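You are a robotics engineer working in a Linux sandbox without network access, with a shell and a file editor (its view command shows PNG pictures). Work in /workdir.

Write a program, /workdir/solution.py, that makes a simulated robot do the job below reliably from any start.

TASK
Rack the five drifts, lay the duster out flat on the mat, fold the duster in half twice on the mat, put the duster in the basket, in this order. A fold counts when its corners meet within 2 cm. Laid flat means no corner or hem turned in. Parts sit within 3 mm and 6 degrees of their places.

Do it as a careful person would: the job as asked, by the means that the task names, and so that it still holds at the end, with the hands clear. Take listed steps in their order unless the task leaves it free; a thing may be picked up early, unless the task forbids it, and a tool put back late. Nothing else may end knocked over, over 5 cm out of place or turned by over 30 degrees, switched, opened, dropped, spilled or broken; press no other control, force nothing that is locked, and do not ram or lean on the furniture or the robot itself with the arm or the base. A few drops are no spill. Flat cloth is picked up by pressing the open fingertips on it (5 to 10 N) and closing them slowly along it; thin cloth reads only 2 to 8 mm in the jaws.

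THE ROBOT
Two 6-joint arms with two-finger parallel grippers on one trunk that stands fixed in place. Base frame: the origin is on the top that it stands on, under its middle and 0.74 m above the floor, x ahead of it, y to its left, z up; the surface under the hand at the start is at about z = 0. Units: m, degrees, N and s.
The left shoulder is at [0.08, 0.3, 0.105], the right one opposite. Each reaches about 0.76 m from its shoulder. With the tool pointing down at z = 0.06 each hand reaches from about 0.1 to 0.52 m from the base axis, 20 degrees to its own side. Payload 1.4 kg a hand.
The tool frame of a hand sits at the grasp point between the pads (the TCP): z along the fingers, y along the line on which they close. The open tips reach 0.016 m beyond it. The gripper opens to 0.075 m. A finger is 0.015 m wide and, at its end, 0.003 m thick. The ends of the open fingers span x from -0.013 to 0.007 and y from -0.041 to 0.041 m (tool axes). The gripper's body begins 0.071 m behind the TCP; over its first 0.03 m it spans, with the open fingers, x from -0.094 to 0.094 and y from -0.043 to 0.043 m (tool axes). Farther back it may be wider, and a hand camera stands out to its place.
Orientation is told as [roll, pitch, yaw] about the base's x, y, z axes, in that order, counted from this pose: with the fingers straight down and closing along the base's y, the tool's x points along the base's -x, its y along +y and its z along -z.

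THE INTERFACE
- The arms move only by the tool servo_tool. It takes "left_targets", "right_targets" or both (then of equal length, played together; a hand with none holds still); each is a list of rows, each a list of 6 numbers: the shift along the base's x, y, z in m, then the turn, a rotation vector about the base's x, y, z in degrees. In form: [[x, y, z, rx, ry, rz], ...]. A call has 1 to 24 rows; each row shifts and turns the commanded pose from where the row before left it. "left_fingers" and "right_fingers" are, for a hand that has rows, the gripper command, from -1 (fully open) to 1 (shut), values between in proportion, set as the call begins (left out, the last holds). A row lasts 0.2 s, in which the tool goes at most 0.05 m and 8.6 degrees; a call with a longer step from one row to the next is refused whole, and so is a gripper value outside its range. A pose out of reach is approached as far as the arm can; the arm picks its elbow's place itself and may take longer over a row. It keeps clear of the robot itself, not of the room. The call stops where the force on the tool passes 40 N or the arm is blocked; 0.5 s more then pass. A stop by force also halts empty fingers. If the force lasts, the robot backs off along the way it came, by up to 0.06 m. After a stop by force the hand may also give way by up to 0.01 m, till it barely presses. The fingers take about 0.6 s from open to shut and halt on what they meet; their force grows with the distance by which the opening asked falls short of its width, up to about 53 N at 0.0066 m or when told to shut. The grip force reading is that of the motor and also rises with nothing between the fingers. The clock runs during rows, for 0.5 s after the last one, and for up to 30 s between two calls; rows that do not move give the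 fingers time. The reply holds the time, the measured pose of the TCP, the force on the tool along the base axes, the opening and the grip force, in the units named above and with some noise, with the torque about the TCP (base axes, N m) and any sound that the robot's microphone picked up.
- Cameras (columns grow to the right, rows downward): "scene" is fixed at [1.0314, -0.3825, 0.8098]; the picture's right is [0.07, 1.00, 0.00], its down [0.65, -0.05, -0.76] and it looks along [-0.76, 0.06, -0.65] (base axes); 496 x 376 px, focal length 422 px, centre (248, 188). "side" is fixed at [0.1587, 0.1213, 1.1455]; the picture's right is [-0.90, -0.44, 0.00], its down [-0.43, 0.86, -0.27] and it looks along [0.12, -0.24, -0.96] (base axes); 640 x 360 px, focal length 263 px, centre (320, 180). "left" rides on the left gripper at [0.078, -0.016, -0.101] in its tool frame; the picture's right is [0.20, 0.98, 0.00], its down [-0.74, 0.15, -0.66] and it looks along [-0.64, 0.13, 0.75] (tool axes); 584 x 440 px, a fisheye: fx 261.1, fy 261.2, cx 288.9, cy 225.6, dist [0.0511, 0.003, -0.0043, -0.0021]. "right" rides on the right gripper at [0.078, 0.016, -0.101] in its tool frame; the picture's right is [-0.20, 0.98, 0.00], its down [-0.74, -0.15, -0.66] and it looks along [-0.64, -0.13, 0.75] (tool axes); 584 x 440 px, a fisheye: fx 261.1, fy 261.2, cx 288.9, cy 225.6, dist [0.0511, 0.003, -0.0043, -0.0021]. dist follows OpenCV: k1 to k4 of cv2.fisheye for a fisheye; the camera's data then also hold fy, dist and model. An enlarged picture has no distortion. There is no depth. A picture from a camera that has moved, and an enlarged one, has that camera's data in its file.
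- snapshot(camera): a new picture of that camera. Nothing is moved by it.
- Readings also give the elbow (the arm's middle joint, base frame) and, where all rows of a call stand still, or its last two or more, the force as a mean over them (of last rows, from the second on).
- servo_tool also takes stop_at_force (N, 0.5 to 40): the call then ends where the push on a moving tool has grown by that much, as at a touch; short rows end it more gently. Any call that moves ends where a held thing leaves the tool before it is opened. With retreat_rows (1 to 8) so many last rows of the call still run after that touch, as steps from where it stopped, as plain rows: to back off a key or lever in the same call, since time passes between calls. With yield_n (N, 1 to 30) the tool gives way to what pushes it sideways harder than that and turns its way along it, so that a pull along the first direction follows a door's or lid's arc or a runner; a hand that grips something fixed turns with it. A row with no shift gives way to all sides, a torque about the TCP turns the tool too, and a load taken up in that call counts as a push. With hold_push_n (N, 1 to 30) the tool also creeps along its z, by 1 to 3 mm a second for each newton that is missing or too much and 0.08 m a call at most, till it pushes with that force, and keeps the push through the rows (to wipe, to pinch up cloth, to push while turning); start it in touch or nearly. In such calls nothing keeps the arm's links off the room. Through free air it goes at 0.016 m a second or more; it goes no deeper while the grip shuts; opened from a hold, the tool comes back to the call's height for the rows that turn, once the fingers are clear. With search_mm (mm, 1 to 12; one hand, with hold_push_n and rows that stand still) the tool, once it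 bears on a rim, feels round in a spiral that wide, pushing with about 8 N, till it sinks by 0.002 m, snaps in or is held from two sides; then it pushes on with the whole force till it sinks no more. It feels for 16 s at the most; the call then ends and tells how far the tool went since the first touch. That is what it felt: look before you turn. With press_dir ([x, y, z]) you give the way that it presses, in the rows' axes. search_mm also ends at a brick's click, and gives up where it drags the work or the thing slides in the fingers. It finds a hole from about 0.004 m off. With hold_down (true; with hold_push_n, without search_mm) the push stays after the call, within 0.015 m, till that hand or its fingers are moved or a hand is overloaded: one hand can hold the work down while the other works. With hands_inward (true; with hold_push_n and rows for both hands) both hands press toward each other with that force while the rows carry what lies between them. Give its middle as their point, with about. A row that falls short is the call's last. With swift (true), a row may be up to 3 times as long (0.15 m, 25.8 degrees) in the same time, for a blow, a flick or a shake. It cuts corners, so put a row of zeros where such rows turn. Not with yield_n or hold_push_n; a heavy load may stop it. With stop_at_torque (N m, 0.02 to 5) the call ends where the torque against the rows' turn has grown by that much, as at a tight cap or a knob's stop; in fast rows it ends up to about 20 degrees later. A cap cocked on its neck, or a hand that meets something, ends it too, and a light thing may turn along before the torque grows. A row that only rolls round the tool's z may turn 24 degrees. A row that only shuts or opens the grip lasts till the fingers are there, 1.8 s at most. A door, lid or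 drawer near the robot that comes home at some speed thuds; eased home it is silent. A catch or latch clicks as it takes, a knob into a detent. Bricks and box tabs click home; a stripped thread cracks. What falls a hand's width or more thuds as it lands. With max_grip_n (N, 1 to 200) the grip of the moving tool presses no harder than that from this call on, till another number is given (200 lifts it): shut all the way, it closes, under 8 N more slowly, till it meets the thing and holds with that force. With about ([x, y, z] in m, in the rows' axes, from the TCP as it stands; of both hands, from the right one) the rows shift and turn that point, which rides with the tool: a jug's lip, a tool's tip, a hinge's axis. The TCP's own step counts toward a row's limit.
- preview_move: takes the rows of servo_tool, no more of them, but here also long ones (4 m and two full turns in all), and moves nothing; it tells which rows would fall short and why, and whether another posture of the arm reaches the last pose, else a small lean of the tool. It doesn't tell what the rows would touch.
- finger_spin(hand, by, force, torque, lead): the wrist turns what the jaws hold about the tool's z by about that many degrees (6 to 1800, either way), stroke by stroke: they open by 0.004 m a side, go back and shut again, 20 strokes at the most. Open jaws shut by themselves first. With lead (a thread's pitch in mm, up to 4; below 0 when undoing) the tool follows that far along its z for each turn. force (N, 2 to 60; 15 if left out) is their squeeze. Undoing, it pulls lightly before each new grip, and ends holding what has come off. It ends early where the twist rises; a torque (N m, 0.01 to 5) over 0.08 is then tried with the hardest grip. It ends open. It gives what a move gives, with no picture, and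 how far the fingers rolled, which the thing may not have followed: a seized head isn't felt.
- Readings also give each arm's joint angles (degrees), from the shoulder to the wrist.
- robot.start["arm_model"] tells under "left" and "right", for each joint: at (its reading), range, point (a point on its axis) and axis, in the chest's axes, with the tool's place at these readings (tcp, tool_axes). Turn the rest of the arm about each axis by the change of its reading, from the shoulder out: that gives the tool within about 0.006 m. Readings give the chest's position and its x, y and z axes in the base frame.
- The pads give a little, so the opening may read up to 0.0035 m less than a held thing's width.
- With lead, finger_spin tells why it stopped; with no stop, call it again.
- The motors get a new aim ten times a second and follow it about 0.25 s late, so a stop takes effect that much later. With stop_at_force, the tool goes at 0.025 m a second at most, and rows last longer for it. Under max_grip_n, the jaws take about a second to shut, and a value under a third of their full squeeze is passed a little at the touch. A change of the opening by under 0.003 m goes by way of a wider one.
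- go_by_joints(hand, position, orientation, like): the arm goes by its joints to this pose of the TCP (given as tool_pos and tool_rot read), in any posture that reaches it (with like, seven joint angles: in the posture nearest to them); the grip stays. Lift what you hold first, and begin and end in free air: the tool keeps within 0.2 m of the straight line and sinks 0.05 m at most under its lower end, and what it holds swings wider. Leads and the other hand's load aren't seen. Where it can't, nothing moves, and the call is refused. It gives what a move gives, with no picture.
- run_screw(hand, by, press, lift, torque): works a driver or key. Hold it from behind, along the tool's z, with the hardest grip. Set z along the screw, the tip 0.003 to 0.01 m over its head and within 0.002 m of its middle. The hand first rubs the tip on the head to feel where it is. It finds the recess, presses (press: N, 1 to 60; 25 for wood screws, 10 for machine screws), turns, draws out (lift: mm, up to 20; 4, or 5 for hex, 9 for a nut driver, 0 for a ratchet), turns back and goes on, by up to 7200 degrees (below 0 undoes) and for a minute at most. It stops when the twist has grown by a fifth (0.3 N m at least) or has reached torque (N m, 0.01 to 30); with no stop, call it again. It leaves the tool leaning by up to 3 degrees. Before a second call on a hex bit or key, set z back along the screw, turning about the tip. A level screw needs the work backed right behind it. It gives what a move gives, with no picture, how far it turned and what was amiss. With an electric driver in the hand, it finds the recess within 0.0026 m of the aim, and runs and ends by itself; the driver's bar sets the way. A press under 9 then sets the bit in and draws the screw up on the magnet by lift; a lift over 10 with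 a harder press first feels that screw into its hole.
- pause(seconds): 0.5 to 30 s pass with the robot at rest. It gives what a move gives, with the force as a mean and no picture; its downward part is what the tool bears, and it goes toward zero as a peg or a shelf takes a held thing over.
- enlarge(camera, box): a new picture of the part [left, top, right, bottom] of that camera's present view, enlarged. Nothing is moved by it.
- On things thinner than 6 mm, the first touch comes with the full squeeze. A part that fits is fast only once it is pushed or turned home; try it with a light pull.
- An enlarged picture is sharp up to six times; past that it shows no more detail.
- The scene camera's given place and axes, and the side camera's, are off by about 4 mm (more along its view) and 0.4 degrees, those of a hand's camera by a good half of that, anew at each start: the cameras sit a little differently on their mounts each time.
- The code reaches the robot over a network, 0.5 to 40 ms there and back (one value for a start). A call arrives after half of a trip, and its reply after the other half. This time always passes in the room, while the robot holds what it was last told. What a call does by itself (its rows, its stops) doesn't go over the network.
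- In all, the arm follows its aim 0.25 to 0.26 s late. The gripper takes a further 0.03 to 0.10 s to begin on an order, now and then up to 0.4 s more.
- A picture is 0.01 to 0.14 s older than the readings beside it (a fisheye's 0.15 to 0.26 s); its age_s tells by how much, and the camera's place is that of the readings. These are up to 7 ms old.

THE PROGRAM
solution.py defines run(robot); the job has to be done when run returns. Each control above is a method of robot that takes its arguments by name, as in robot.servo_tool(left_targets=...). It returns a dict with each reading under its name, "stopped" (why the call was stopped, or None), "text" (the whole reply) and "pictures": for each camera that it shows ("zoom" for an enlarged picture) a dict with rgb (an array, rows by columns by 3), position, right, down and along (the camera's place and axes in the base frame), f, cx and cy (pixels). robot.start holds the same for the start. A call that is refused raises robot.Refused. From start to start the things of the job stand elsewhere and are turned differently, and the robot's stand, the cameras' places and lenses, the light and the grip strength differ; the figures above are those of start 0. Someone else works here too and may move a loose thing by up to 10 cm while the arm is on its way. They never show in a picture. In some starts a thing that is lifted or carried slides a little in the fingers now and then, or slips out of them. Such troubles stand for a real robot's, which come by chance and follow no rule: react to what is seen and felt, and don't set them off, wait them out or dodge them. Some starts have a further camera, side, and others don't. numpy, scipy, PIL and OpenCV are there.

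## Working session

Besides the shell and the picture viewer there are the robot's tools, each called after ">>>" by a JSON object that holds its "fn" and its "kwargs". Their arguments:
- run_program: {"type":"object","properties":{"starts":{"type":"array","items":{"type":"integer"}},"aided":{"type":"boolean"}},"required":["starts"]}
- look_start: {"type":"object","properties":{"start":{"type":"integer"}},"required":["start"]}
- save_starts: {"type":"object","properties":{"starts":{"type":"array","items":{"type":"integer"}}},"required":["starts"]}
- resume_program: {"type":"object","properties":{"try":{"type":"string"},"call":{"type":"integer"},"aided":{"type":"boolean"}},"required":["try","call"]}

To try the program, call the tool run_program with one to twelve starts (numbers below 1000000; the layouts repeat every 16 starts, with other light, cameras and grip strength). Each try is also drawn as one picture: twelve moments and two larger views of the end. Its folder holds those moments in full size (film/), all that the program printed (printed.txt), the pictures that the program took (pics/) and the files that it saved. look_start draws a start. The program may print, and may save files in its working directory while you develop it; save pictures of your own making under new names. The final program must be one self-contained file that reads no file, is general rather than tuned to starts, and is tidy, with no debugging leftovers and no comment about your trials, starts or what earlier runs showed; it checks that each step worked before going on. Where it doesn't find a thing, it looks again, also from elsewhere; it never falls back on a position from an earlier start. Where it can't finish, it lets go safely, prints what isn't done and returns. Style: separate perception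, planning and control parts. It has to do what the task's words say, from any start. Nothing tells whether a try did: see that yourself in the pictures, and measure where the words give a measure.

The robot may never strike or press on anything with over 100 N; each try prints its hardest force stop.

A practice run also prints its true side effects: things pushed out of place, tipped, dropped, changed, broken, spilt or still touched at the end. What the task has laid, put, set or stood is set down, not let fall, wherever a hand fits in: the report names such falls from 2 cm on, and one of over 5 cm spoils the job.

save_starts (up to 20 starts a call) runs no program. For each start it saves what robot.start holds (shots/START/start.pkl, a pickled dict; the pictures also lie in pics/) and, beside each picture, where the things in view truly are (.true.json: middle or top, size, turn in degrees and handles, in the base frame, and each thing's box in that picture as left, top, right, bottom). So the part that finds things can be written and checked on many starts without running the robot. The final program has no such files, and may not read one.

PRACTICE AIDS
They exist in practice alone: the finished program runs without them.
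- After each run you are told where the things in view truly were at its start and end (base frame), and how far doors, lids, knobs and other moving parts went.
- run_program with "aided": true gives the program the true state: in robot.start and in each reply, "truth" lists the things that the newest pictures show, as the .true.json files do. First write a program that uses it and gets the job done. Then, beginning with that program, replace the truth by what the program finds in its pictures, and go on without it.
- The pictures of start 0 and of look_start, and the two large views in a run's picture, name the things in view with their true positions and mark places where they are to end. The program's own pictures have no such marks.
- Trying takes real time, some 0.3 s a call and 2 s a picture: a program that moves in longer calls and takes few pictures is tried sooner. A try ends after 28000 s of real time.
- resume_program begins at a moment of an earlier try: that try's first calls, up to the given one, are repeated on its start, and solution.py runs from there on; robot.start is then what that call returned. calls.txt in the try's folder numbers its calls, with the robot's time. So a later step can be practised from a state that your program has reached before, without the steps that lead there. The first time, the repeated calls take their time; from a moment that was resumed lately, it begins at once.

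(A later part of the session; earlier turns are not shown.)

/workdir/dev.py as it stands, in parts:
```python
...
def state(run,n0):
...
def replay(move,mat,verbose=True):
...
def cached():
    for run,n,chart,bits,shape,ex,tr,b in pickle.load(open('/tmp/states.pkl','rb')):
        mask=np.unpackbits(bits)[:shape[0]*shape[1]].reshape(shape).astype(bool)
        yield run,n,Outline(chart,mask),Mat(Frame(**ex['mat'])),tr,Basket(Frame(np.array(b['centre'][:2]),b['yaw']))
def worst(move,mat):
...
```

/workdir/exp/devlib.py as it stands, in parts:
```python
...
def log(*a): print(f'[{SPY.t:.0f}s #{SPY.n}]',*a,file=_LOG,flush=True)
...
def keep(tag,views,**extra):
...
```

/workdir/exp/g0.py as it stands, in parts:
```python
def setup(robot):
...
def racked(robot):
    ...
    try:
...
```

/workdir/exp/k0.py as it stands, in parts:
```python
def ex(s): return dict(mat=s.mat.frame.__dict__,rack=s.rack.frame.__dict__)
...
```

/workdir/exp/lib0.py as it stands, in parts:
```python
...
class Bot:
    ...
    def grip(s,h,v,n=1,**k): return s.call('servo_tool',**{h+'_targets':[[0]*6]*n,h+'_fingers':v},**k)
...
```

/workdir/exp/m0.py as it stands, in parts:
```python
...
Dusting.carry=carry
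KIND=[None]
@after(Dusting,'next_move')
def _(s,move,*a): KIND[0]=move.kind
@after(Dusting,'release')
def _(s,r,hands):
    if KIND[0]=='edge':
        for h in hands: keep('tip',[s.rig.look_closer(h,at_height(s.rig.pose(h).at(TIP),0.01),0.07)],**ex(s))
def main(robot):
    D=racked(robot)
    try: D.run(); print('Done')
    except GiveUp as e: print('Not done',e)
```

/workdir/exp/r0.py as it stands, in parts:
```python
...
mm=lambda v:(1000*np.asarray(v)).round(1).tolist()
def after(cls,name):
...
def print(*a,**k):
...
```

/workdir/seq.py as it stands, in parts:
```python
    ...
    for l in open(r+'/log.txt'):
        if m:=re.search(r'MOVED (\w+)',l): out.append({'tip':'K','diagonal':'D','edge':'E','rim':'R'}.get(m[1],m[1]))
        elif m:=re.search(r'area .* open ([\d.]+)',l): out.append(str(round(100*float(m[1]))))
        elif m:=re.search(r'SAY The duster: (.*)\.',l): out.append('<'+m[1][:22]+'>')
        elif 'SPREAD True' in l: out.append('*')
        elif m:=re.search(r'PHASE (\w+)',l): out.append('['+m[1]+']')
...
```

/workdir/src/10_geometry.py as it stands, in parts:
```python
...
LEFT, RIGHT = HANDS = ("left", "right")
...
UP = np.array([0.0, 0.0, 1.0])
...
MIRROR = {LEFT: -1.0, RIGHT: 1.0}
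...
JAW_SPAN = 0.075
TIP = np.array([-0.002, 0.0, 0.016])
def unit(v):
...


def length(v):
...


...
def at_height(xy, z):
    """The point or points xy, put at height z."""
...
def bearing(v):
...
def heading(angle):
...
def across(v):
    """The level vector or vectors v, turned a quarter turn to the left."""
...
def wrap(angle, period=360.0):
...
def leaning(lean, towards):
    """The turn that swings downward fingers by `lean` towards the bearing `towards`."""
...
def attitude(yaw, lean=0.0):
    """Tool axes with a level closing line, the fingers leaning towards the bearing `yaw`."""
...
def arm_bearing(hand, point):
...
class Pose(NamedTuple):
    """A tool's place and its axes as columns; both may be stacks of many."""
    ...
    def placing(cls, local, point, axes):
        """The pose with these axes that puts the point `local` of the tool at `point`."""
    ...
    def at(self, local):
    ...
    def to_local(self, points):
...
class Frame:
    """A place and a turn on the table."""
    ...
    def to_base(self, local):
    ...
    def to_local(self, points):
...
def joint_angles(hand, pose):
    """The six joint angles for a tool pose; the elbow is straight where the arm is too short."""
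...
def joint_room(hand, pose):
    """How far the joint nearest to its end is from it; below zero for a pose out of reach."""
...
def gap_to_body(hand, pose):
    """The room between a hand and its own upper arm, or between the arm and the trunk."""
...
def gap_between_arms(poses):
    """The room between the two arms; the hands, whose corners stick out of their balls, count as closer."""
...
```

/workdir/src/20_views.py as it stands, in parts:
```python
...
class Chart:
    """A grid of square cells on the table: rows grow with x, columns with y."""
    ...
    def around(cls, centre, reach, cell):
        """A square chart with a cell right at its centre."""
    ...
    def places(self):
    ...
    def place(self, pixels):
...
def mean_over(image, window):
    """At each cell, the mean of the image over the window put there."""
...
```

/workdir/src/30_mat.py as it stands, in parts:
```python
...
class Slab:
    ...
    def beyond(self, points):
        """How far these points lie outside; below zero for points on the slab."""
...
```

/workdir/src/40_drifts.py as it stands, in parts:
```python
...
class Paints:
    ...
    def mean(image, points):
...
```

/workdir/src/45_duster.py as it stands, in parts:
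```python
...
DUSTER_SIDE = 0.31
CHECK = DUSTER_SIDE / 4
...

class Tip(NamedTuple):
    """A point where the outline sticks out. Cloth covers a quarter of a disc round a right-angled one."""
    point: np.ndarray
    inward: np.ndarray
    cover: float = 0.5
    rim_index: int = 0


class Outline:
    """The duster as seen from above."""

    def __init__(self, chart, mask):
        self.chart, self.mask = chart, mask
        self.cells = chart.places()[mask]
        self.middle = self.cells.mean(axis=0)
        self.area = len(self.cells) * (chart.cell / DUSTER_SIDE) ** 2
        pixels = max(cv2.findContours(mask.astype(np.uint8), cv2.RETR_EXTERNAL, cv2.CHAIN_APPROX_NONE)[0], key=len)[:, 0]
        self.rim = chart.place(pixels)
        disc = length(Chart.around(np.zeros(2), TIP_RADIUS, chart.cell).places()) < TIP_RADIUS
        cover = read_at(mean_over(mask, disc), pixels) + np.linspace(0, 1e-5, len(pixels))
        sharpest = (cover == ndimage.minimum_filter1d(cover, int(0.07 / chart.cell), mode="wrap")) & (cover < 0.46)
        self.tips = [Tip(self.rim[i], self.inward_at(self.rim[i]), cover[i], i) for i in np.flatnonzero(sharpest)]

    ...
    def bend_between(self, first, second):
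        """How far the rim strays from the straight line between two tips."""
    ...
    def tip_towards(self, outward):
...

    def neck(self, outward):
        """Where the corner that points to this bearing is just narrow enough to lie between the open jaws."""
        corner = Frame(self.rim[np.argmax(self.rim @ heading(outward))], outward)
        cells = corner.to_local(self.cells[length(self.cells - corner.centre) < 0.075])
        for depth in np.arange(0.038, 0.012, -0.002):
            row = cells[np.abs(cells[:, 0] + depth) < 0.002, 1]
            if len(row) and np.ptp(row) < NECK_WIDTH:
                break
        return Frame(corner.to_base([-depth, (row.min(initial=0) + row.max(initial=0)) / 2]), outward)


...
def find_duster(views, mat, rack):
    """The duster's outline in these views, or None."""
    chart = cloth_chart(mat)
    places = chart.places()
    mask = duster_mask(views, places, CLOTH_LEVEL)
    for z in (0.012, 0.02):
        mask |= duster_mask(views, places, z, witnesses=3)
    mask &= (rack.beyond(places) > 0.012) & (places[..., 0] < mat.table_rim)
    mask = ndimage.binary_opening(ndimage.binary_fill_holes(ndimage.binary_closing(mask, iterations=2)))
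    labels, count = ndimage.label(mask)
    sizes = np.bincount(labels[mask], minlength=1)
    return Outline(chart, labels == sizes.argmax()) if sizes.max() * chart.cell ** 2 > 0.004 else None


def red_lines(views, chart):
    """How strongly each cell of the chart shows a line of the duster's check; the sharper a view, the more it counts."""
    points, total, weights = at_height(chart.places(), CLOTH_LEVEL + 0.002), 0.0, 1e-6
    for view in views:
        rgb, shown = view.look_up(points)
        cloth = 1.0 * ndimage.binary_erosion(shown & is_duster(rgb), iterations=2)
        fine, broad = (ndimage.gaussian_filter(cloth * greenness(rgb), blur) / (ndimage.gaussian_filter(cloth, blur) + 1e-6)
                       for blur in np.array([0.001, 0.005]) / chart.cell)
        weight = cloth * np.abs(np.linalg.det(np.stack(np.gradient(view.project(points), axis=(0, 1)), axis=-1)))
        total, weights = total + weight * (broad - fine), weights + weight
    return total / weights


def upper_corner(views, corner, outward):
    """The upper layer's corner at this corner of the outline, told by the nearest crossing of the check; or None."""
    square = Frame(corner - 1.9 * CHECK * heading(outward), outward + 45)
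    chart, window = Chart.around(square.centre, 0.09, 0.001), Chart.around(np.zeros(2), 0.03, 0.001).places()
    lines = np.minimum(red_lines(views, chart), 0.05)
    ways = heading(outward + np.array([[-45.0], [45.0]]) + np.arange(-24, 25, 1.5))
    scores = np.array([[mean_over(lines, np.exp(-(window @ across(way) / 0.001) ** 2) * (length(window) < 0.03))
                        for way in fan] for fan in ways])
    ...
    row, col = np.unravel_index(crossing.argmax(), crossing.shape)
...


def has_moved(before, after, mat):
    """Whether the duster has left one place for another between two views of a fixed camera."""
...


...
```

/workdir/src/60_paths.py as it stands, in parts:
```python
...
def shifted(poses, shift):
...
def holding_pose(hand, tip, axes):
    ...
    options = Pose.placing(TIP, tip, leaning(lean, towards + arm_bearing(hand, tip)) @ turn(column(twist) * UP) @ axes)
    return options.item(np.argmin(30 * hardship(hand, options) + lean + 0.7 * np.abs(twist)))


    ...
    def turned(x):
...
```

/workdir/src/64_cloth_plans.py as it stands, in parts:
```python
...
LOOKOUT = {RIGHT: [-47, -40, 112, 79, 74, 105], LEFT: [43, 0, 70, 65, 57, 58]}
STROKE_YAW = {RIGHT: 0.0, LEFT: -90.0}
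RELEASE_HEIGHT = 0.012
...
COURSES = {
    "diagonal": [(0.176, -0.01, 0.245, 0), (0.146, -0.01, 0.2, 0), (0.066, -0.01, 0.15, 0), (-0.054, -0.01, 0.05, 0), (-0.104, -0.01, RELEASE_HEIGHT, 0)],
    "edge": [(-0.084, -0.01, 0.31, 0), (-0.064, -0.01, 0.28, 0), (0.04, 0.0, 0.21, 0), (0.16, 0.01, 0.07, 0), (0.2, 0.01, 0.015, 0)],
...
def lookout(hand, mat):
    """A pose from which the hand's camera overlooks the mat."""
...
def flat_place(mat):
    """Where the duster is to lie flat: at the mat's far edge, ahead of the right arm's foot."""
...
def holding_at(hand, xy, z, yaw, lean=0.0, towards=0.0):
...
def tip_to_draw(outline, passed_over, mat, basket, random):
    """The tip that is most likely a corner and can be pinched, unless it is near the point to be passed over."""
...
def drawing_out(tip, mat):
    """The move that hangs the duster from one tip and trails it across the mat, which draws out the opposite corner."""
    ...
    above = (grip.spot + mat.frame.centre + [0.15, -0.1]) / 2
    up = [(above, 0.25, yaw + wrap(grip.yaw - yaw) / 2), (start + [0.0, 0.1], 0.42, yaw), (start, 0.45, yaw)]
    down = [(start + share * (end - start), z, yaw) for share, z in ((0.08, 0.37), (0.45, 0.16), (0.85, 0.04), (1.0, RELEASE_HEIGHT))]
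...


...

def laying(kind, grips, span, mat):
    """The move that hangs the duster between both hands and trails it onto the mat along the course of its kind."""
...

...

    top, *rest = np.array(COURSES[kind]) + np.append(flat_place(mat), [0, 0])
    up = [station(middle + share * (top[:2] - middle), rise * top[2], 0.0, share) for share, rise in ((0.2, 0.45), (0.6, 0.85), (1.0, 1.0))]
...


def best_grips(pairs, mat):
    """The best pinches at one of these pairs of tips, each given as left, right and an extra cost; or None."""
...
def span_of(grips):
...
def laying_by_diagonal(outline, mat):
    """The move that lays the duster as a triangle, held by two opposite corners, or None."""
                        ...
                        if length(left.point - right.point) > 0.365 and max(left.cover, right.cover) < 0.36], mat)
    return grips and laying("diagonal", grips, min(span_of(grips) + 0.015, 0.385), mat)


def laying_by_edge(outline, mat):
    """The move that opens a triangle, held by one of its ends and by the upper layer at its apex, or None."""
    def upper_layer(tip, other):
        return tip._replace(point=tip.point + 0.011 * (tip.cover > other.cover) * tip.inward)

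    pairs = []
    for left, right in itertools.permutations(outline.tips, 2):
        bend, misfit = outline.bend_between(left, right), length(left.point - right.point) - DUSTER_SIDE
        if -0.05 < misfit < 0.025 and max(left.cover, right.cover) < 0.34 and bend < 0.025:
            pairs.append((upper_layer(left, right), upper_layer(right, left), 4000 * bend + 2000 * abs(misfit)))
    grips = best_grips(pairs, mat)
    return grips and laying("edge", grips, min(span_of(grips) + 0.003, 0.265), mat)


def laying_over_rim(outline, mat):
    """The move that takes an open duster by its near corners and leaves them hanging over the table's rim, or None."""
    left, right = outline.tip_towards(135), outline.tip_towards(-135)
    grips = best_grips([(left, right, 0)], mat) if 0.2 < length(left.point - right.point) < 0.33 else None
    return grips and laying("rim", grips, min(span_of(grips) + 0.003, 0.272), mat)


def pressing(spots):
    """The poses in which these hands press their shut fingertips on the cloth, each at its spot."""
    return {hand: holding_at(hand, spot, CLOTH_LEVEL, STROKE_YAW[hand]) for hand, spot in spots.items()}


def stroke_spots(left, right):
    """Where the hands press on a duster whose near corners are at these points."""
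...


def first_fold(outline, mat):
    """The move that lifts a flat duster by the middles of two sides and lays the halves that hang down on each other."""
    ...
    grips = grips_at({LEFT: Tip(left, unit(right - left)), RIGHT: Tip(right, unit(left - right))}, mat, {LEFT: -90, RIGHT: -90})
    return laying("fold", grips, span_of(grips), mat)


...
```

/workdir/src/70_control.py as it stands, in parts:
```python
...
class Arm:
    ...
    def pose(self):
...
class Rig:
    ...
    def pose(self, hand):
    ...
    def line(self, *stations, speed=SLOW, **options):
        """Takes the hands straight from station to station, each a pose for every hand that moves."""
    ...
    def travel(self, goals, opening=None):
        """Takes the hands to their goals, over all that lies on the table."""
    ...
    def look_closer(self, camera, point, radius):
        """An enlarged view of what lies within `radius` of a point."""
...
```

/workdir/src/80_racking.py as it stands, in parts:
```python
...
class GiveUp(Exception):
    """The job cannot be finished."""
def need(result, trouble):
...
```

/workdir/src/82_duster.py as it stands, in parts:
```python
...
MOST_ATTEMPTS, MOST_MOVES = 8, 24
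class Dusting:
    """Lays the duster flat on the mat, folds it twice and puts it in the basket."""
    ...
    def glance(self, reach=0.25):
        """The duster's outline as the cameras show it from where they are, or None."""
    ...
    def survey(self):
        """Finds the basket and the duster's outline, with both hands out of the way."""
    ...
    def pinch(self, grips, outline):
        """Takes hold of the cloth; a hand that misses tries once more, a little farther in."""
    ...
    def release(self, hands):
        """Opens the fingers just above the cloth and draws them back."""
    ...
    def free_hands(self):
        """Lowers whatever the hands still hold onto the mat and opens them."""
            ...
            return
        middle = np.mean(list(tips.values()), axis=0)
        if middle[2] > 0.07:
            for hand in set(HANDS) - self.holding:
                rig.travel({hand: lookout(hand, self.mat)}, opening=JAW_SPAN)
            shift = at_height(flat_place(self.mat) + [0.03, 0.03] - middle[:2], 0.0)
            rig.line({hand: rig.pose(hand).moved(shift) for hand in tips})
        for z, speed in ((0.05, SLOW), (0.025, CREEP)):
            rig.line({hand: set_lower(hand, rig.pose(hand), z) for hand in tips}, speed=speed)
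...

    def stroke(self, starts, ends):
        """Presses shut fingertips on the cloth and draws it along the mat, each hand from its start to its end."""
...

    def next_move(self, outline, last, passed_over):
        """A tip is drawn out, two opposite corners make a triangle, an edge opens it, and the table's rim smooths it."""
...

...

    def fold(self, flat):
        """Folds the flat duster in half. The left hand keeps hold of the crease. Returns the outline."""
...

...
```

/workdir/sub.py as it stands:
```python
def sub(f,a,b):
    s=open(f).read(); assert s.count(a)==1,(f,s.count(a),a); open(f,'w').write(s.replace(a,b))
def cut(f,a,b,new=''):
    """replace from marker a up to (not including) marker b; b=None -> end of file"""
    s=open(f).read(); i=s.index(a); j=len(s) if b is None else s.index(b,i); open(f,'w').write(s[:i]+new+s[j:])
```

```bash
cd /workdir && python3 - <<'F'
from sub import *
f='src/45_duster.py'
s=open(f).read()
i=s.index("def red_lines("); j=s.index("def upper_corner("); k=s.index("def has_moved(")
red=s[i:j]; s=s[:i]+s[k:]
s=s.replace("class Tip(NamedTuple):",red+"class Tip(NamedTuple):")
open(f,'w').write(s)
sub(f,'''    def __init__(self, chart, mask):
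        self.chart, self.mask = chart, mask
''','''    def __init__(self, chart, mask, views):
        self.chart, self.mask, self.views = chart, mask, views
''')
sub(f,"Outline(chart, labels == sizes.argmax())","Outline(chart, labels == sizes.argmax(), views)")
sub(f,"    def neck(self",'''    def nearest_inside(self, point, depth):
        """The place nearest to a point among those that lie this deep within the outline."""
        depths = ndimage.distance_transform_edt(self.mask)[self.mask] * self.chart.cell
        return self.cells[np.argmin(length(self.cells - point) + 10 * np.maximum(depth - depths, 0.0))]

    def yaw(self):
        """How far the check is turned."""
        lines = red_lines(self.views, Chart.around(self.middle, 0.13, 0.001))
        slope = ndimage.gaussian_filter(lines, 1.5, order=(1, 0)) + 1j * ndimage.gaussian_filter(lines, 1.5, order=(0, 1))
        return np.angle(np.sum(slope ** 4 / (np.abs(slope) ** 2 + 1e-12)), deg=True) / 4

    def upper_corner(self, corner, outward):
        """The upper layer's corner at this corner of the outline, told by the nearest crossing of the check; or None."""
        square = Frame(corner - 1.9 * CHECK * heading(outward), outward + 45)
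        chart, window = Chart.around(square.centre, 0.09, 0.001), Chart.around(np.zeros(2), 0.03, 0.001).places()
        lines = np.minimum(red_lines(self.views, chart), 0.05)
        ways = heading(outward + np.array([[-45.0], [45.0]]) + np.arange(-24, 25, 1.5))
        scores = np.array([[mean_over(lines, np.exp(-(window @ across(way) / 0.001) ** 2) * (length(window) < 0.03))
                            for way in fan] for fan in ways])
        crossing = scores.max(axis=1).clip(0.0).prod(axis=0) * (np.abs(square.to_local(chart.places())).max(axis=-1) < CHECK / 2)
        row, col = np.unravel_index(crossing.argmax(), crossing.shape)
        diagonal = sum(fan[score[:, row, col].argmax()] for fan, score in zip(ways, scores))
        return Tip(chart.place([col, row]) + CHECK * diagonal, -unit(diagonal), 0.25) if crossing.max() > 0.01 ** 2 else None

    def neck(self''')
f='src/64_cloth_plans.py'
cut(f,'    "diagonal": [','    "fold"','''    "diagonal": [(0.176, 0.0, 0.245, 0), (0.146, 0.0, 0.2, 0), (0.066, 0.0, 0.15, 0), (-0.054, 0.0, 0.05, 0), (-0.104, 0.0, RELEASE_HEIGHT, 0)],
    "edge": [(-0.07, -0.005, 0.31, 0), (-0.05, -0.005, 0.28, 0), (0.055, 0.0, 0.21, 0), (0.185, 0.005, 0.07, 0), (0.228, 0.005, 0.03, 0)],
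    "hem": [(-0.045, -0.005, 0.28, 0), (-0.025, -0.005, 0.255, 0), (0.07, 0.0, 0.19, 0), (0.188, 0.005, 0.07, 0), (0.228, 0.005, 0.03, 0)],
''')
sub(f,"yaw + wrap(grip.yaw - yaw) / 2)","(wrap(grip.yaw) + yaw) / 2)")
sub(f,"def laying(kind, grips, span, mat):","def laying(kind, grips, span, place):")
sub(f,"np.append(flat_place(mat), [0, 0])","np.append(place, [0, 0])")
sub(f,"min(span_of(grips) + 0.015, 0.385), mat)","min(span_of(grips) + 0.015, 0.385), mat.frame.centre + [0.053, 0.012])")
sub(f,'''laying("fold", grips, span_of(grips), mat)''','''laying("fold", grips, span_of(grips), flat_place(mat))''')
cut(f,"def laying_by_edge(","def pressing(",'''def laying_by_edge(outline, mat):
    """The move that opens a triangle, held by one of its ends and by the upper layer at its apex, or None."""
    apex, pairs = outline.tip_towards(0), []
    upper = outline.upper_corner(apex.point, bearing(-apex.inward))
    for end in outline.tips if upper else []:
        bend, misfit = outline.bend_between(apex, end), length(apex.point - end.point) - DUSTER_SIDE
        if -0.07 < misfit < 0.025 and end.cover < 0.36 and bend < 0.03:
            pair = upper._replace(point=upper.point + 0.017 * upper.inward), end
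            pairs.append((*sorted(pair, key=lambda tip: -tip.point[1]), 4000 * bend + 2000 * abs(misfit)))
    grips = best_grips(pairs, mat)
    return grips and laying("edge", grips, min(span_of(grips) + 0.003, 0.265), flat_place(mat))


def laying_by_hem(outline, mat):
    """The move that lays an open duster anew, held at both sides just behind its far hem, or None."""
    left, right = outline.tip_towards(45).point, outline.tip_towards(-45).point
    along = unit(left - right)

    def side_tip(corner, inward):
        behind = corner + (0.04 + max(corner[0] - mat.table_rim + 0.04, 0.0)) * across(along)
        return Tip(outline.nearest_inside(behind, 0.02) - 0.02 * inward, inward)

    grips = best_grips([(side_tip(left, -along), side_tip(right, along), 0)], mat) if 0.22 < length(left - right) < 0.34 else None
    return grips and laying("hem", grips, min(span_of(grips) + 0.003, 0.27), flat_place(mat))


''')
cut(f,"def stroke_spots(","def first_fold(",'''def drawing_back(outline, mat):
    """Where the hands press on a duster that lies too far out, and where they draw it."""
    frame = Frame(outline.middle, outline.yaw())
    low, high = np.percentile(frame.to_local(outline.rim), [3, 97], axis=0)
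    frame.centre = frame.to_base([low[0] + DUSTER_SIDE / 2, (low[1] + high[1]) / 2])
    starts = {hand: outline.nearest_inside(frame.to_base([-0.085, -0.11 * MIRROR[hand]]), 0.03) for hand in HANDS}
    return starts, {hand: flat_place(mat) + frame.to_local(start) * [1.0, 1.02] for hand, start in starts.items()}


''')
sub('src/60_paths.py',"lean + 0.7 * np.abs(twist)","lean + 1.2 * np.abs(twist)")
f='src/82_duster.py'
cut(f,"        middle = np.mean(list(tips.values()), axis=0)","        for z, speed in",'''        middle = np.mean(list(tips.values()), axis=0)
        if middle[2] > 0.07 or middle[0] > self.mat.table_rim - 0.05:
            for hand in set(HANDS) - self.holding:
                rig.travel({hand: lookout(hand, self.mat)}, opening=JAW_SPAN)
            above = shifted({hand: rig.pose(hand) for hand in tips}, max(0.12 - middle[2], 0.0) * UP)
            rig.line(above, shifted(above, at_height(flat_place(self.mat) + [0.03, 0.03] - middle[:2], 0.0)))
''')
cut(f,"    def next_move(","    def fold(self",'''    def let_hang(self):
        """Lets the held hem fall open over the table's rim, provided that enough lies on the table to bear it."""
        self.release([RIGHT])
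        self.rig.travel({RIGHT: lookout(RIGHT, self.mat)}, opening=JAW_SPAN)
        outline = self.glance()
        need(outline and outline.area > 0.45, "too little of it lies on the table")
        self.release([LEFT])

    def flatten(self):
        """Moves the duster until it lies flat on the mat. Returns its outline."""
        history, passed_over = ["start"], np.full(2, np.inf)
        for _ in range(MOST_MOVES):
            outline = self.survey()
            if is_spread(outline) and self.mat.beyond(outline.rim).max() < 0.02:
                return outline
            try:
                if outline.area > 0.45 and outline.rim[:, 0].max() > self.mat.table_rim - 0.022 and history[-2:] != 2 * ["back"]:
                    history.append("back")
                    self.stroke(*drawing_back(outline, self.mat))
                    continue
                move = (next_laying(outline, history, self.mat)
                        or drawing_out(tip_to_draw(outline, passed_over, self.mat, self.basket, self.random), self.mat))
                history.append(move.kind)
                passed_over = move.grips[min(move.grips)].spot
                self.pinch(move.grips, outline)
                self.carry(*move.stretches)
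                passed_over = self.rig.pose(min(move.grips)).at(TIP)[:2]
                if passed_over[0] > self.mat.table_rim:
                    self.let_hang()
                else:
                    self.release(move.grips)
            except Mishap as mishap:
                print(f"The duster: {mishap}.")
                self.free_hands()
        raise GiveUp("the duster would not lie flat")

''')
sub('src/64_cloth_plans.py',"def pressing(",'''def next_laying(outline, history, mat):
    """The move with both hands that opens the duster further after moves of these kinds, or None."""
    if outline.area > 0.6 and history[-7:].count("hem") < 3:
        return laying_by_hem(outline, mat)
    if history[-1] == "diagonal":
        return laying_by_edge(outline, mat)
    return laying_by_diagonal(outline, mat)


def pressing(''')
sub('dev.py',"Outline(chart,mask)","Outline(chart,mask,[])")
sub('exp/k0.py',"""@after(Dusting,'next_move')
def _(s,move,*a): log('MOVED',move.kind,True,{h:(mm(g.spot),round(g.yaw),round(float(np.degrees(np.arccos(min(1,-g.pose.axes[2,2]))))),round(float(g.opening),3),round(g.cost)) for h,g in move.grips.items()})
""","""KIND=[None]
def noted(f):
    def g(*a):
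        move=f(*a)
        if move: KIND[0]=move.kind; log('MOVED',move.kind,True,{h:(mm(g.spot),round(g.yaw),round(float(np.degrees(np.arccos(min(1,-g.pose.axes[2,2]))))),round(float(g.opening),3),round(g.cost)) for h,g in move.grips.items()})
        return move
    return g
laying=noted(laying); drawing_out=noted(drawing_out)
@after(Dusting,'stroke')
def _(s,r,starts,ends,*a): log('STROKED',{h:(mm(starts[h]),mm(ends[h]-starts[h]),mm(s.rig.pose(h).at(TIP)[:2]-ends[h])) for h in ends})
""")
sub('seq.py',"'rim':'R'}","'rim':'R','hem':'S'}")
sub('seq.py',"        elif 'SPREAD True'","        elif 'STROKED' in l: out.append('b')\n        elif 'SPREAD True'")
open('exp/m0.py','w').write('''MOST_ATTEMPTS,MOST_MOVES=1,14
_sp=is_spread
def is_spread(o): log('SPREAD',_sp(o)); return False
_carry=Dusting.carry
def carry(s,*st):
    for i,x in enumerate(st):
        _carry(s,x)
        if KIND[0] in('edge','hem') and i==0: keep('hang',[s.rig.look_closer('scene',at_height(flat_place(s.mat)+[-0.05,0.0],0.17),0.22)],**ex(s))
Dusting.carry=carry
def main(robot):
    D=racked(robot)
    try: D.run(); print('Done')
    except GiveUp as e: print('Not done',e)
''')
F
python3 - <<'F'
from dev import *
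for run,n in (('036_start74',411),('036_start76',297),('036_start73',301)):
    o,mat,views,tr=state(run,n); m=laying_by_hem(o,mat); print(run,o.yaw(),m and {h:(g.spot,round(g.yaw),round(g.cost)) for h,g in m.grips.items()})
    if m: print(worst(m,mat))
    if n==411: replay(m,mat)
for run,n in (('036_start74',391),('036_start73',281),('036_start76',276),('036_start81',346)):
    o,mat,views,tr=state(run,n); s,e=drawing_back(o,mat); print(run,o.yaw(),s,e)
    for P in (pressing(s),pressing(e),pressing({h:p-[0.03,0] for h,p in e.items()})): print({h:(joint_angles(h,p).round(),p.axes[:,2].round(2),round(float(gap_to_body(h,p)),3)) for h,p in P.items()},gap_between_arms(P))
F
```

```text
036_start74 -1.8140765585723924 {'left': (array([ 0.3874, -0.1336]), -92, 35), 'right': (array([ 0.3936, -0.4086]), -92, 26)}
[[ 0.0827  7.2717  0.0511]
 [ 0.0866 10.796   0.0513]]
l [ 0.38 -0.13  0.06] [ 51  45  55  55  75 -37] b0.163 r [ 0.39 -0.41  0.06] [-25  19  93  67  90  67] b0.191 gap 0.069
l [ 0.37 -0.13  0.08] [ 54  42  56  55  81 -36] b0.155 r [ 0.38 -0.41  0.08] [-25  17  91  72  90  67] b0.184 gap 0.065
l [ 0.36 -0.14  0.1 ] [ 56  40  56  56  86 -35] b0.146 r [ 0.37 -0.41  0.1 ] [-26  15  89  76  90  66] b0.176 gap 0.061
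l [ 0.36 -0.14  0.13] [ 59  38  54  58  92 -33] b0.135 r [ 0.36 -0.41  0.13] [-26  14  85  81  90  66] b0.169 gap 0.058
l [ 0.34 -0.14  0.15] [ 60  33  57  57  91 -32] b0.130 r [ 0.34 -0.41  0.15] [-28   5  89  80  90  64] b0.164 gap 0.058
l [ 0.32 -0.14  0.18] [ 62  29  58  57  91 -31] b0.124 r [ 0.33 -0.41  0.18] [-30  -3  91  80  89  63] b0.159 gap 0.060
l [ 0.31 -0.14  0.21] [ 63  25  58  58  92 -30] b0.117 r [ 0.31 -0.41  0.21] [-32  -9  92  80  88  61] b0.153 gap 0.063
l [ 0.29 -0.14  0.24] [ 65  22  57  58  92 -28] b0.111 r [ 0.3  -0.41  0.24] [-35 -15  91  81  85  58] b0.146 gap 0.062
l [ 0.28 -0.14  0.25] [ 66  22  55  61  92 -27] b0.103 r [ 0.28 -0.41  0.25] [-38 -21  94  80  85  56] b0.141 gap 0.057
l [ 0.26 -0.14  0.26] [ 68  22  53  64  92 -25] b0.096 r [ 0.26 -0.41  0.26] [-41 -27  96  79  83  53] b0.134 gap 0.053
l [ 0.25 -0.14  0.27] [ 70  22  50  67  92 -24] b0.089 r [ 0.25 -0.41  0.27] [-46 -32  97  78  81  50] b0.126 gap 0.051
l [ 0.23 -0.14  0.28] [ 71  22  46  70  92 -22] b0.083 r [ 0.23 -0.4   0.28] [-53 -36  98  78  76  45] b0.114 gap 0.051

l [ 0.24 -0.14  0.27] [ 71  21  50  67  92 -23] b0.086 r [ 0.24 -0.41  0.27] [-50 -35  99  77  78  47] b0.119 gap 0.051
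l [ 0.24 -0.14  0.26] [ 70  20  54  64  92 -24] b0.089 r [ 0.24 -0.41  0.26] [-48 -33 100  77  79  49] b0.123 gap 0.052
l [ 0.25 -0.14  0.26] [ 69  19  57  62  92 -24] b0.092 r [ 0.25 -0.4   0.26] [-46 -32 101  76  80  50] b0.126 gap 0.052
l [ 0.28 -0.13  0.23] [ 66  23  57  61  92 -28] b0.107 r [ 0.28 -0.4   0.23] [-37 -24 100  75  85  57] b0.144 gap 0.052
l [ 0.31 -0.13  0.21] [ 63  26  55  60  92 -31] b0.119 r [ 0.31 -0.4   0.21] [-32 -15  98  74  87  62] b0.160 gap 0.053
l [ 0.34 -0.13  0.19] [ 60  31  53  60  92 -34] b0.133 r [ 0.34 -0.4   0.19] [-28  -5  93  74  87  65] b0.172 gap 0.056
l [ 0.38 -0.13  0.15] [ 56  34  58  52  92 -37] b0.145 r [ 0.38 -0.4   0.15] [-24   6  90  72  89  69] b0.189 gap 0.057
l [ 0.42 -0.13  0.11] [ 53  39  60  46  92 -41] b0.158 r [ 0.42 -0.4   0.11] [-21  20  81  73  90  72] b0.200 gap 0.059
l [ 0.46 -0.12  0.07] [ 50  45  58  41  92 -44] b0.168 r [ 0.46 -0.4   0.07] [-19  35  68  77  90  74] b0.193 gap 0.062
l [ 0.48 -0.13  0.06] [ 49  48  56  40  92 -45] b0.172 r [ 0.48 -0.4   0.06] [-18  38  65  76  90  75] b0.194 gap 0.062
l [ 0.49 -0.13  0.04] [ 48  51  54  39  92 -45] b0.177 r [ 0.49 -0.4   0.04] [-18  42  62  76  90  75] b0.195 gap 0.061
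l [ 0.5  -0.12  0.03] [ 47  54  51  39  92 -46] b0.183 r [ 0.5  -0.4   0.03] [-17  46  59  76  90  76] b0.195 gap 0.060

036_start76 -6.9130906714643166 None
036_start73 -17.283422910814068 {'left': (array([ 0.3861, -0.21  ]), -95, 218), 'right': (array([ 0.3939, -0.4625]), -95, 27)}
[[0.0766 4.4835 0.0386]
 [0.0804 9.1742 0.0392]]
036_start74 4.125063593508388 {'left': array([ 0.3485, -0.1526]), 'right': array([ 0.3635, -0.3716])} {'left': array([ 0.1903, -0.1531]), 'right': array([ 0.1895, -0.377 ])}
{'left': (array([ 60.,  56.,  46.,  60.,  91., -30.]), array([ 0.17, -0.26, -0.95]), 0.131), 'right': (array([-12.,  22., 103.,  56.,  90., -12.]), array([ 0.,  0., -1.]), 0.099)} 0.06129111041786261
{'left': (array([ 75.,  54.,  50.,  71.,  90., -15.]), array([ 0.03, -0.1 , -0.99]), 0.064), 'right': (array([-34.,   9., 126.,  66.,  79., -36.]), array([-0.2 ,  0.35, -0.91]), 0.032)} 0.03606677560592491
{'left': (array([ 79.,  51.,  54.,  69.,  90., -11.]), array([ 0.02, -0.1 , -0.99]), 0.047), 'right': (array([-42.,  10., 129.,  69.,  78., -45.]), array([-0.19,  0.46, -0.87]), 0.034)} 0.022607111686488136
036_start73 6.790142046405195 {'left': array([ 0.3458, -0.154 ]), 'right': array([ 0.3713, -0.373 ])} {'left': array([ 0.183 , -0.1524]), 'right': array([ 0.1824, -0.3773])}
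{'left': (array([ 60.,  56.,  46.,  60.,  91., -30.]), array([ 0.16, -0.26, -0.95]), 0.13), 'right': (array([-12.,  23., 101.,  56.,  90., -12.]), array([ 0.,  0., -1.]), 0.103)} 0.06325497448024028
{'left': (array([ 76.,  53.,  51.,  70.,  90., -14.]), array([ 0.03, -0.1 , -0.99]), 0.059), 'right': (array([-37.,  14., 124.,  69.,  78., -40.]), array([-0.23,  0.44, -0.87]), 0.042)} 0.033237780363194046
{'left': (array([ 79.,  51.,  55.,  68.,  90., -11.]), array([ 0.02, -0.1 , -0.99]), 0.043), 'right': (array([-44.,   8., 130.,  69.,  78., -47.]), array([-0.17,  0.47, -0.87]), 0.033)} 0.02071823320694536
036_start76 -7.935653803095178 {'left': array([ 0.4116, -0.1384]), 'right': array([ 0.3921, -0.2989])} {'left': array([ 0.1811, -0.1768]), 'right': array([ 0.1839, -0.3417])}
{'left': (array([ 54.,  55.,  50.,  51.,  91., -36.]), array([ 0.25, -0.32, -0.91]), 0.155), 'right': (array([ 0., 26., 97., 57., 90.,  0.]), array([ 0.,  0., -1.]), 0.105)} 0.010059038838689326
{'left': (array([ 77.,  51.,  54.,  63.,  90., -13.]), array([ 0.05, -0.2 , -0.98]), 0.055), 'right': (array([-28.,  25., 120.,  75.,  76., -33.]), array([-0.44,  0.5 , -0.74]), 0.035)} 0.017309751471416022
{'left': (array([ 80.,  49.,  57.,  61.,  90., -10.]), array([ 0.04, -0.2 , -0.98]), 0.04), 'right': (array([-34.,  26., 124.,  76.,  76., -41.]), array([-0.44,  0.6 , -0.67]), 0.034)} 0.004523233470838696
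036_start81 13.247816165850486 {'left': array([ 0.3205, -0.1598]), 'right': array([ 0.3715, -0.3668])} {'left': array([ 0.1757, -0.1572]), 'right': array([ 0.1779, -0.3747])}
{'left': (array([ 63.,  53.,  51.,  58.,  91., -27.]), array([ 0.15, -0.27, -0.95]), 0.119), 'right': (array([-11.,  23., 101.,  56.,  90., -11.]), array([ 0.,  0., -1.]), 0.102)} 0.059892792400068916
{'left': (array([ 77.,  54.,  49.,  71.,  90., -13.]), array([ 0.03, -0.1 , -0.99]), 0.055), 'right': (array([-37.,  13., 125.,  69.,  78., -40.]), array([-0.23,  0.44, -0.87]), 0.038)} 0.025266886411301336
{'left': (array([ 80.,  52.,  53.,  69.,  90., -10.]), array([ 0.02, -0.1 , -0.99]), 0.039), 'right': (array([-59.,   5., 134.,  69.,  67., -65.]), array([ 0.11,  0.58, -0.81]), 0.034)} 0.01791013459046683
```

```bash
cd /workdir && python3 - <<'F'
from dev import *
for p in ([0.185,-0.38],[0.16,-0.38],[0.16,-0.395],[0.14,-0.395],[0.16,-0.36]):
    for lean in (0,15):
        print(p,lean,' '.join(f'{y}:{gap_to_body(RIGHT,P):.3f}/{joint_room(RIGHT,P):.0f}' for y in range(-150,91,20) for P in [Pose.placing(TIP,at_height(p,0.005),leaning(lean,arm_bearing(RIGHT,p))@attitude(y))]))
for yl in (-130,-90,-60,-30,0,20):
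    L=holding_at(LEFT,[0.165,-0.15],0.005,yl)
    print(yl,round(float(gap_to_body(LEFT,L)),3),' '.join(f'{yr}:{gap_between_arms({LEFT:L,RIGHT:Pose.placing(TIP,np.array([0.165,-0.385,0.005]),attitude(yr))}):.3f}' for yr in (-130,-110,-90,0,30,50,70)))
F
```

```text
[0.185, -0.38] 0 -150:-0.007/17 -130:0.008/27 -110:0.015/30 -90:0.018/32 -70:-0.013/33 -50:-0.041/34 -30:-0.051/34 -10:-0.034/34 10:-0.005/33 30:0.023/31 50:0.013/29 70:0.006/27 90:-0.014/11
[0.185, -0.38] 15 -150:-0.025/15 -130:-0.016/18 -110:-0.009/20 -90:-0.003/21 -70:-0.035/23 -50:-0.069/24 -30:-0.092/24 -10:-0.060/24 10:-0.027/23 30:-0.001/21 50:-0.011/19 70:-0.017/17 90:-0.031/15
[0.16, -0.38] 0 -150:-0.016/23 -130:-0.011/25 -110:-0.001/27 -90:-0.003/29 -70:-0.033/30 -50:-0.059/31 -30:-0.061/31 -10:-0.037/30 10:-0.007/29 30:0.000/27 50:-0.010/25 70:-0.015/23 90:-0.039/7
[0.16, -0.38] 15 -150:-0.037/15 -130:-0.034/17 -110:-0.025/18 -90:-0.019/20 -70:-0.048/21 -50:-0.076/22 -30:-0.079/22 -10:-0.052/21 10:-0.023/20 30:-0.024/19 50:-0.033/17 70:-0.037/15 90:-0.051/14
[0.16, -0.395] 0 -150:-0.005/25 -130:0.001/27 -110:0.011/29 -90:-0.005/31 -70:-0.036/32 -50:-0.057/32 -30:-0.052/32 -10:-0.025/32 10:0.006/30 30:0.007/28 50:-0.002/26 70:-0.011/22 90:-0.036/0
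[0.16, -0.395] 15 -150:-0.028/16 -130:-0.023/18 -110:-0.013/20 -90:-0.024/21 -70:-0.055/22 -50:-0.087/23 -30:-0.076/23 -10:-0.044/22 10:-0.013/21 30:-0.017/19 50:-0.025/17 70:-0.028/15 90:-0.050/10
[0.14, -0.395] 0 -150:-0.017/24 -130:-0.010/26 -110:0.001/27 -90:-0.022/29 -70:-0.050/30 -50:-0.066/30 -30:-0.051/30 -10:-0.022/29 10:0.002/27 30:-0.009/26 50:-0.017/24 70:-0.030/18 90:-0.055/-6
[0.14, -0.395] 15 -150:-0.039/16 -130:-0.033/17 -110:-0.023/19 -90:-0.035/20 -70:-0.063/21 -50:-0.081/21 -30:-0.063/21 -10:-0.035/20 10:-0.022/19 30:-0.033/17 50:-0.039/16 70:-0.044/14 90:-0.063/8
[0.16, -0.36] 0 -150:-0.035/20 -130:-0.024/23 -110:-0.016/25 -90:-0.005/26 -70:-0.026/28 -50:-0.054/29 -30:-0.068/29 -10:-0.051/29 10:-0.023/28 30:-0.006/26 50:-0.017/25 70:-0.025/23 90:-0.037/18
[0.16, -0.36] 15 -150:-0.046/14 -130:-0.046/15 -110:-0.039/17 -90:-0.029/18 -70:-0.036/19 -50:-0.061/20 -30:-0.073/20 -10:-0.059/20 10:-0.034/19 30:-0.030/18 50:-0.040/17 70:-0.046/15 90:-0.049/14
-130 0.037 -130:0.026 -110:-0.001 -90:-0.019 0:0.017 30:0.015 50:0.010 70:-0.003
-90 0.05 -130:0.012 -110:-0.008 -90:-0.009 0:0.023 30:0.021 50:0.012 70:0.012
-60 0.052 -130:0.015 -110:-0.010 -90:-0.018 0:0.044 30:0.026 50:0.008 70:0.003
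-30 0.058 -130:0.010 -110:-0.005 -90:0.001 0:0.057 30:0.023 50:0.013 70:0.020
0 0.078 -130:0.041 -110:0.025 -90:0.021 0:0.063 30:0.057 50:0.043 70:0.041
20 0.08 -130:0.037 -110:0.032 -90:0.030 0:0.032 30:0.031 50:0.030 70:0.030
```

```bash
cd /workdir && cat > exp/n1.py <<'F'
def main(robot):
    D=setup(robot); o=D.survey()
    s,e=drawing_back(o,D.mat)
    a=(s[LEFT]+s[RIGHT])/2; b=(e[LEFT]+e[RIGHT])/2
    D.stroke({LEFT:a},{LEFT:b}); o=D.survey(); log('SPREAD',is_spread(o))
    m=laying_by_hem(o,D.mat); D.pinch(m.grips,o); D.carry(m.stretches[0]); keep('hang',[D.rig.look_closer('scene',at_height(flat_place(D.mat)+[-0.05,0.0],0.17),0.22)],**ex(D)); D.carry(m.stretches[1]); D.let_hang()
    o=D.survey(); s,e=drawing_back(o,D.mat)
    a=(s[LEFT]+s[RIGHT])/2; b=(e[LEFT]+e[RIGHT])/2
    D.stroke({LEFT:a},{LEFT:b}); o=D.survey(); log('SPREAD',is_spread(o))
F
./mk r0 g0 k0 n1
```

```text
(no output)
```

>>> {"fn": "resume_program", "kwargs": {"try": "036_start74", "call": 391, "aided": true}}

```text
start 74: the program ran to its end; ended at 669 s after 74 calls; force stops 0; side effects: none; picture: runs/038_start74/film.png
truly, at the start (base frame, m): red bearing drift middle [0.448, -0.59, 0.025], turned -13.0 degrees; purple bearing drift middle [0.331, -0.599, 0.025], turned 35.0 degrees; blue bearing drift middle [0.282, -0.725, 0.025], turned -172.0 degrees; green bearing drift middle [0.322, -0.54, 0.025], turned 99.0 degrees; orange bearing drift middle [0.421, -0.654, 0.025], turned 47.0 degrees; duster middle [0.21, -0.313, 0.023], its own corners [[0.149, -0.327, 0.005], [0.118, -0.255, 0.009], [0.226, -0.354, 0.048], [0.298, -0.379, 0.004]], 23% lying open; mat top [0.22, -0.3, 0.003], turned 90.0 degrees; cloth basket top [0.304, 0.116,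 0.004], turned 77.0 degrees; basket middle [0.304, 0.116, 0.02], turned 77.0 degrees; clipboard middle [-0.105, -0.72, 0.009], turned 176.0 degrees
truly, at the end (base frame, m): red bearing drift middle [0.227, -0.683, 0.033], turned -38.0 degrees; purple bearing drift middle [0.227, -0.635, 0.033], turned 20.0 degrees; blue bearing drift middle [0.227, -0.587, 0.033], turned -172.0 degrees; green bearing drift middle [0.175, -0.663, 0.033], turned 69.0 degrees; orange bearing drift middle [0.175, -0.607, 0.033], turned 14.0 degrees; duster middle [0.298, -0.268, 0.009], its own corners [[0.438, -0.402, 0.001], [0.255, -0.405, 0.004], [0.181, -0.133, 0.004], [0.434, -0.128, 0.003]], 68% lying open; mat top [0.22, -0.3, 0.003], turned 90.0 degrees; cloth basket top [0.304, 0.116, 0.004], turned 77.0 degrees; basket middle [0.304, 0.116, 0.02], turned 77.0 degrees
real 131 cpu 12
```

```bash
cd /workdir && ./show 3 520
```

```text
038_start74
[575s #8] STATE TRUE [[0.474, -0.397, -0.128], [0.299, -0.424, 0.004], [0.282, -0.121, 0.004], [0.49, -0.102, -0.11]] 0.61 0.013
[575s #8]   area 0.6 [189.0, 318.0]  open 0.61 [([306.6, -419.7], 0.3), ([473.1, -403.2], 0.29), ([473.1, -104.7], 0.28), ([285.6, -118.2], 0.33)]
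[597s #19] STROKED {'left': ([356.1, -262.2], [-166.3, -2.8], [12.0, -8.6])}
[602s #24] STATE TRUE [[0.484, -0.39, -0.008], [0.245, -0.414, 0.004], [0.17, -0.134, 0.004], [0.475, -0.159, 0.013]] 0.75 0.033
[602s #24]   area 0.76 [283.5, 306.0]  open 0.75 [([167.1, -199.2], 0.44), ([249.6, -410.7], 0.28), ([369.6, -401.7], 0.39), ([473.1, -391.2], 0.29), ([473.1, -293.7], 0.
[602s #26] SPREAD False
[602s #26] MOVED hem True {'left': ([393.6, -165.2], -90, 35, 0.055, 37), 'right': ([393.6, -378.7], -90, 5, 0.055, 29)}
[620s #37]   shut {'left': (0.0023, 51.7), 'right': (0.0023, 52.1)}
[636s #47] STATE TRUE [[0.456, -0.428, 0.006], [0.303, -0.41, 0.004], [0.296, -0.111, 0.004], [0.454, -0.12, 0.001]] 0.61 0.038
[636s #47]   area 0.55 [187.5, 318.0]  open 0.61 [([285.6, -208.2], 0.44), ([288.6, -284.7], 0.41), ([306.6, -403.2], 0.24), ([465.6, -422.7], 0.18), ([473.1, -113.7], 0.
[644s #54] STATE TRUE [[0.456, -0.428, 0.006], [0.303, -0.41, 0.004], [0.296, -0.111, 0.004], [0.452, -0.118, 0.002]] 0.62 0.024
[644s #54]   area 0.56 [189.0, 318.0]  open 0.62 [([314.1, -407.7], 0.3), ([465.6, -422.7], 0.17), ([473.1, -118.2], 0.29), ([302.1, -106.2], 0.32)]
[665s #67] STROKED {'left': ([353.8, -257.7], [-163.7, -7.1], [-0.5, -6.8])}
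[669s #72] STATE TRUE [[0.438, -0.402, 0.001], [0.255, -0.405, 0.004], [0.181, -0.133, 0.004], [0.434, -0.128, 0.003]] 0.68 0.028
[669s #72]   area 0.7 [282.7, 285.7]  open 0.68 [([164.1, -271.2], 0.43), ([258.6, -401.7], 0.28), ([362.1, -400.2], 0.44), ([444.6, -397.2], 0.32), ([434.1, -311.7], 0.4
[669s #74] SPREAD False
```

View /workdir/my/m.png

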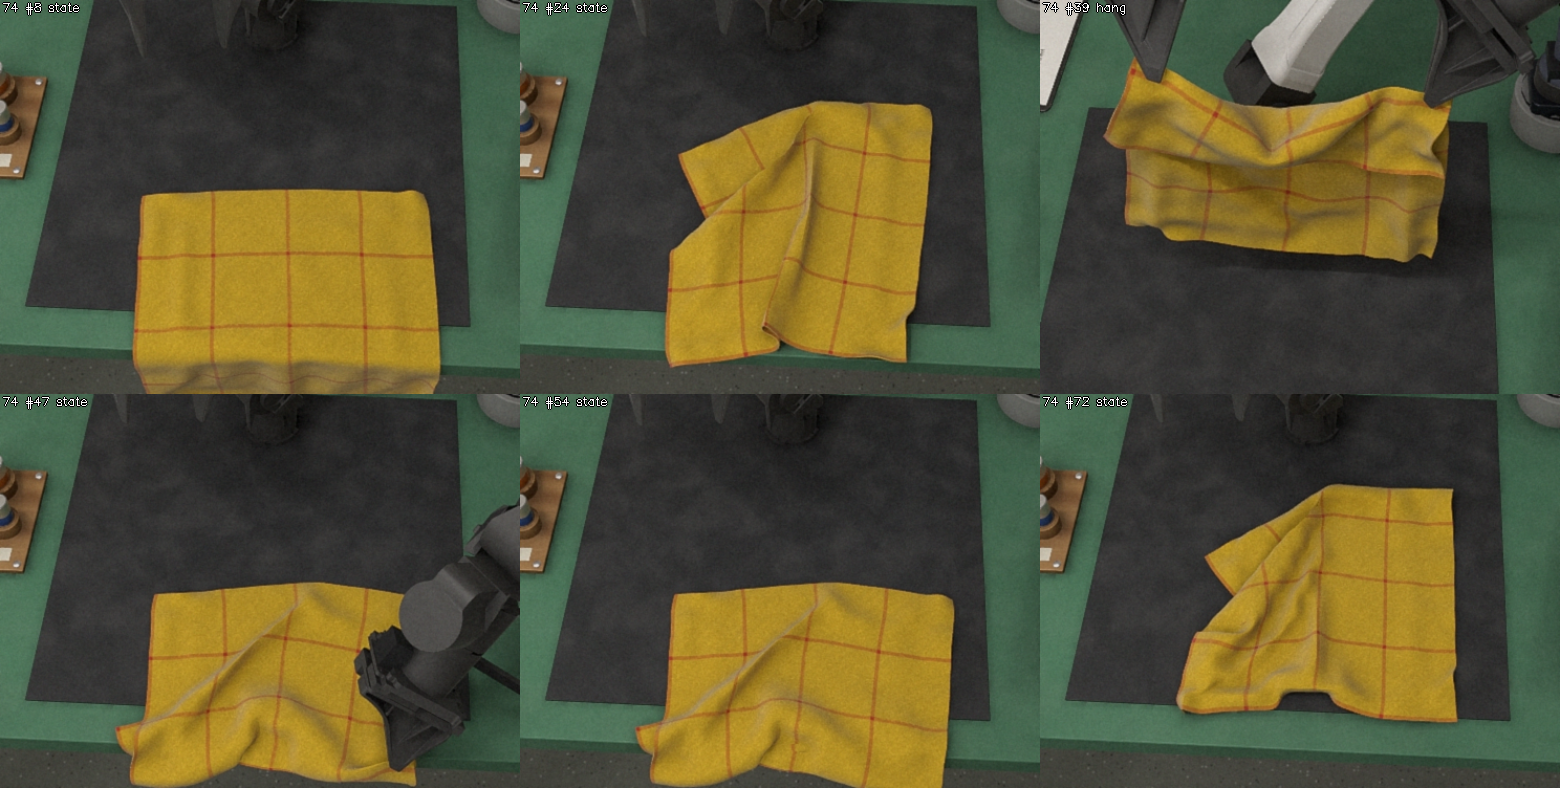

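```bash
cd /workdir && python3 - <<'F'
from sub import *
f='src/64_cloth_plans.py'
sub(f,"STROKE_YAW = {RIGHT: 0.0, LEFT: -90.0}","STROKE_YAW = {RIGHT: 30.0, LEFT: -10.0}")
sub(f,"[-0.085, -0.11 * MIRROR[hand]]), 0.03)","[-0.07, -0.125 * MIRROR[hand]]), 0.025)")
F
cat > exp/n1.py <<'F'
def main(robot):
    D=setup(robot); o=D.survey()
    D.stroke(*drawing_back(o,D.mat)); o=D.survey(); log('SPREAD',is_spread(o))
    m=laying_by_hem(o,D.mat); D.pinch(m.grips,o); D.carry(m.stretches[0]); keep('hang',[D.rig.look_closer('scene',at_height(flat_place(D.mat)+[-0.05,0.0],0.17),0.22)],**ex(D)); D.carry(m.stretches[1]); D.let_hang()
    o=D.survey(); D.stroke(*drawing_back(o,D.mat)); o=D.survey(); log('SPREAD',is_spread(o))
F
./mk r0 g0 k0 n1
```

```text
(no output)
```

>>> {"fn": "resume_program", "kwargs": {"try": "036_start74", "call": 391, "aided": true}}

```text
start 74: the program ran to its end; ended at 685 s after 80 calls; force stops 0; side effects: none; picture: runs/039_start74/film.png
truly, at the start (base frame, m): red bearing drift middle [0.448, -0.59, 0.025], turned -13.0 degrees; purple bearing drift middle [0.331, -0.599, 0.025], turned 35.0 degrees; blue bearing drift middle [0.282, -0.725, 0.025], turned -172.0 degrees; green bearing drift middle [0.322, -0.54, 0.025], turned 99.0 degrees; orange bearing drift middle [0.421, -0.654, 0.025], turned 47.0 degrees; duster middle [0.21, -0.313, 0.023], its own corners [[0.149, -0.327, 0.005], [0.118, -0.255, 0.009], [0.226, -0.354, 0.048], [0.298, -0.379, 0.004]], 23% lying open; mat top [0.22, -0.3, 0.003], turned 90.0 degrees; cloth basket top [0.304, 0.116, 0.004], turned 77.0 degrees; basket middle [0.304, 0.116, 0.02], turned 77.0 degrees; clipboard middle [-0.105, -0.72, 0.009], turned 176.0 degrees
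truly, at the end (base frame, m): red bearing drift middle [0.227, -0.683, 0.033], turned -38.0 degrees; purple bearing drift middle [0.227, -0.635, 0.033], turned 20.0 degrees; blue bearing drift middle [0.227, -0.587, 0.033], turned -172.0 degrees; green bearing drift middle [0.175, -0.663, 0.033], turned 69.0 degrees; orange bearing drift middle [0.175, -0.607, 0.033], turned 14.0 degrees; duster middle [0.311, -0.274, 0.005], its own corners [[0.468, -0.421, 0.001], [0.192, -0.419, 0.004], [0.147, -0.146, 0.004], [0.455, -0.109, 0.002]], 88% lying open; mat top [0.22, -0.3, 0.003], turned 90.0 degrees; cloth basket top [0.304, 0.116, 0.004], turned 77.0 degrees; basket middle [0.304, 0.116, 0.02], turned 77.0 degrees
real 166 cpu 12
```

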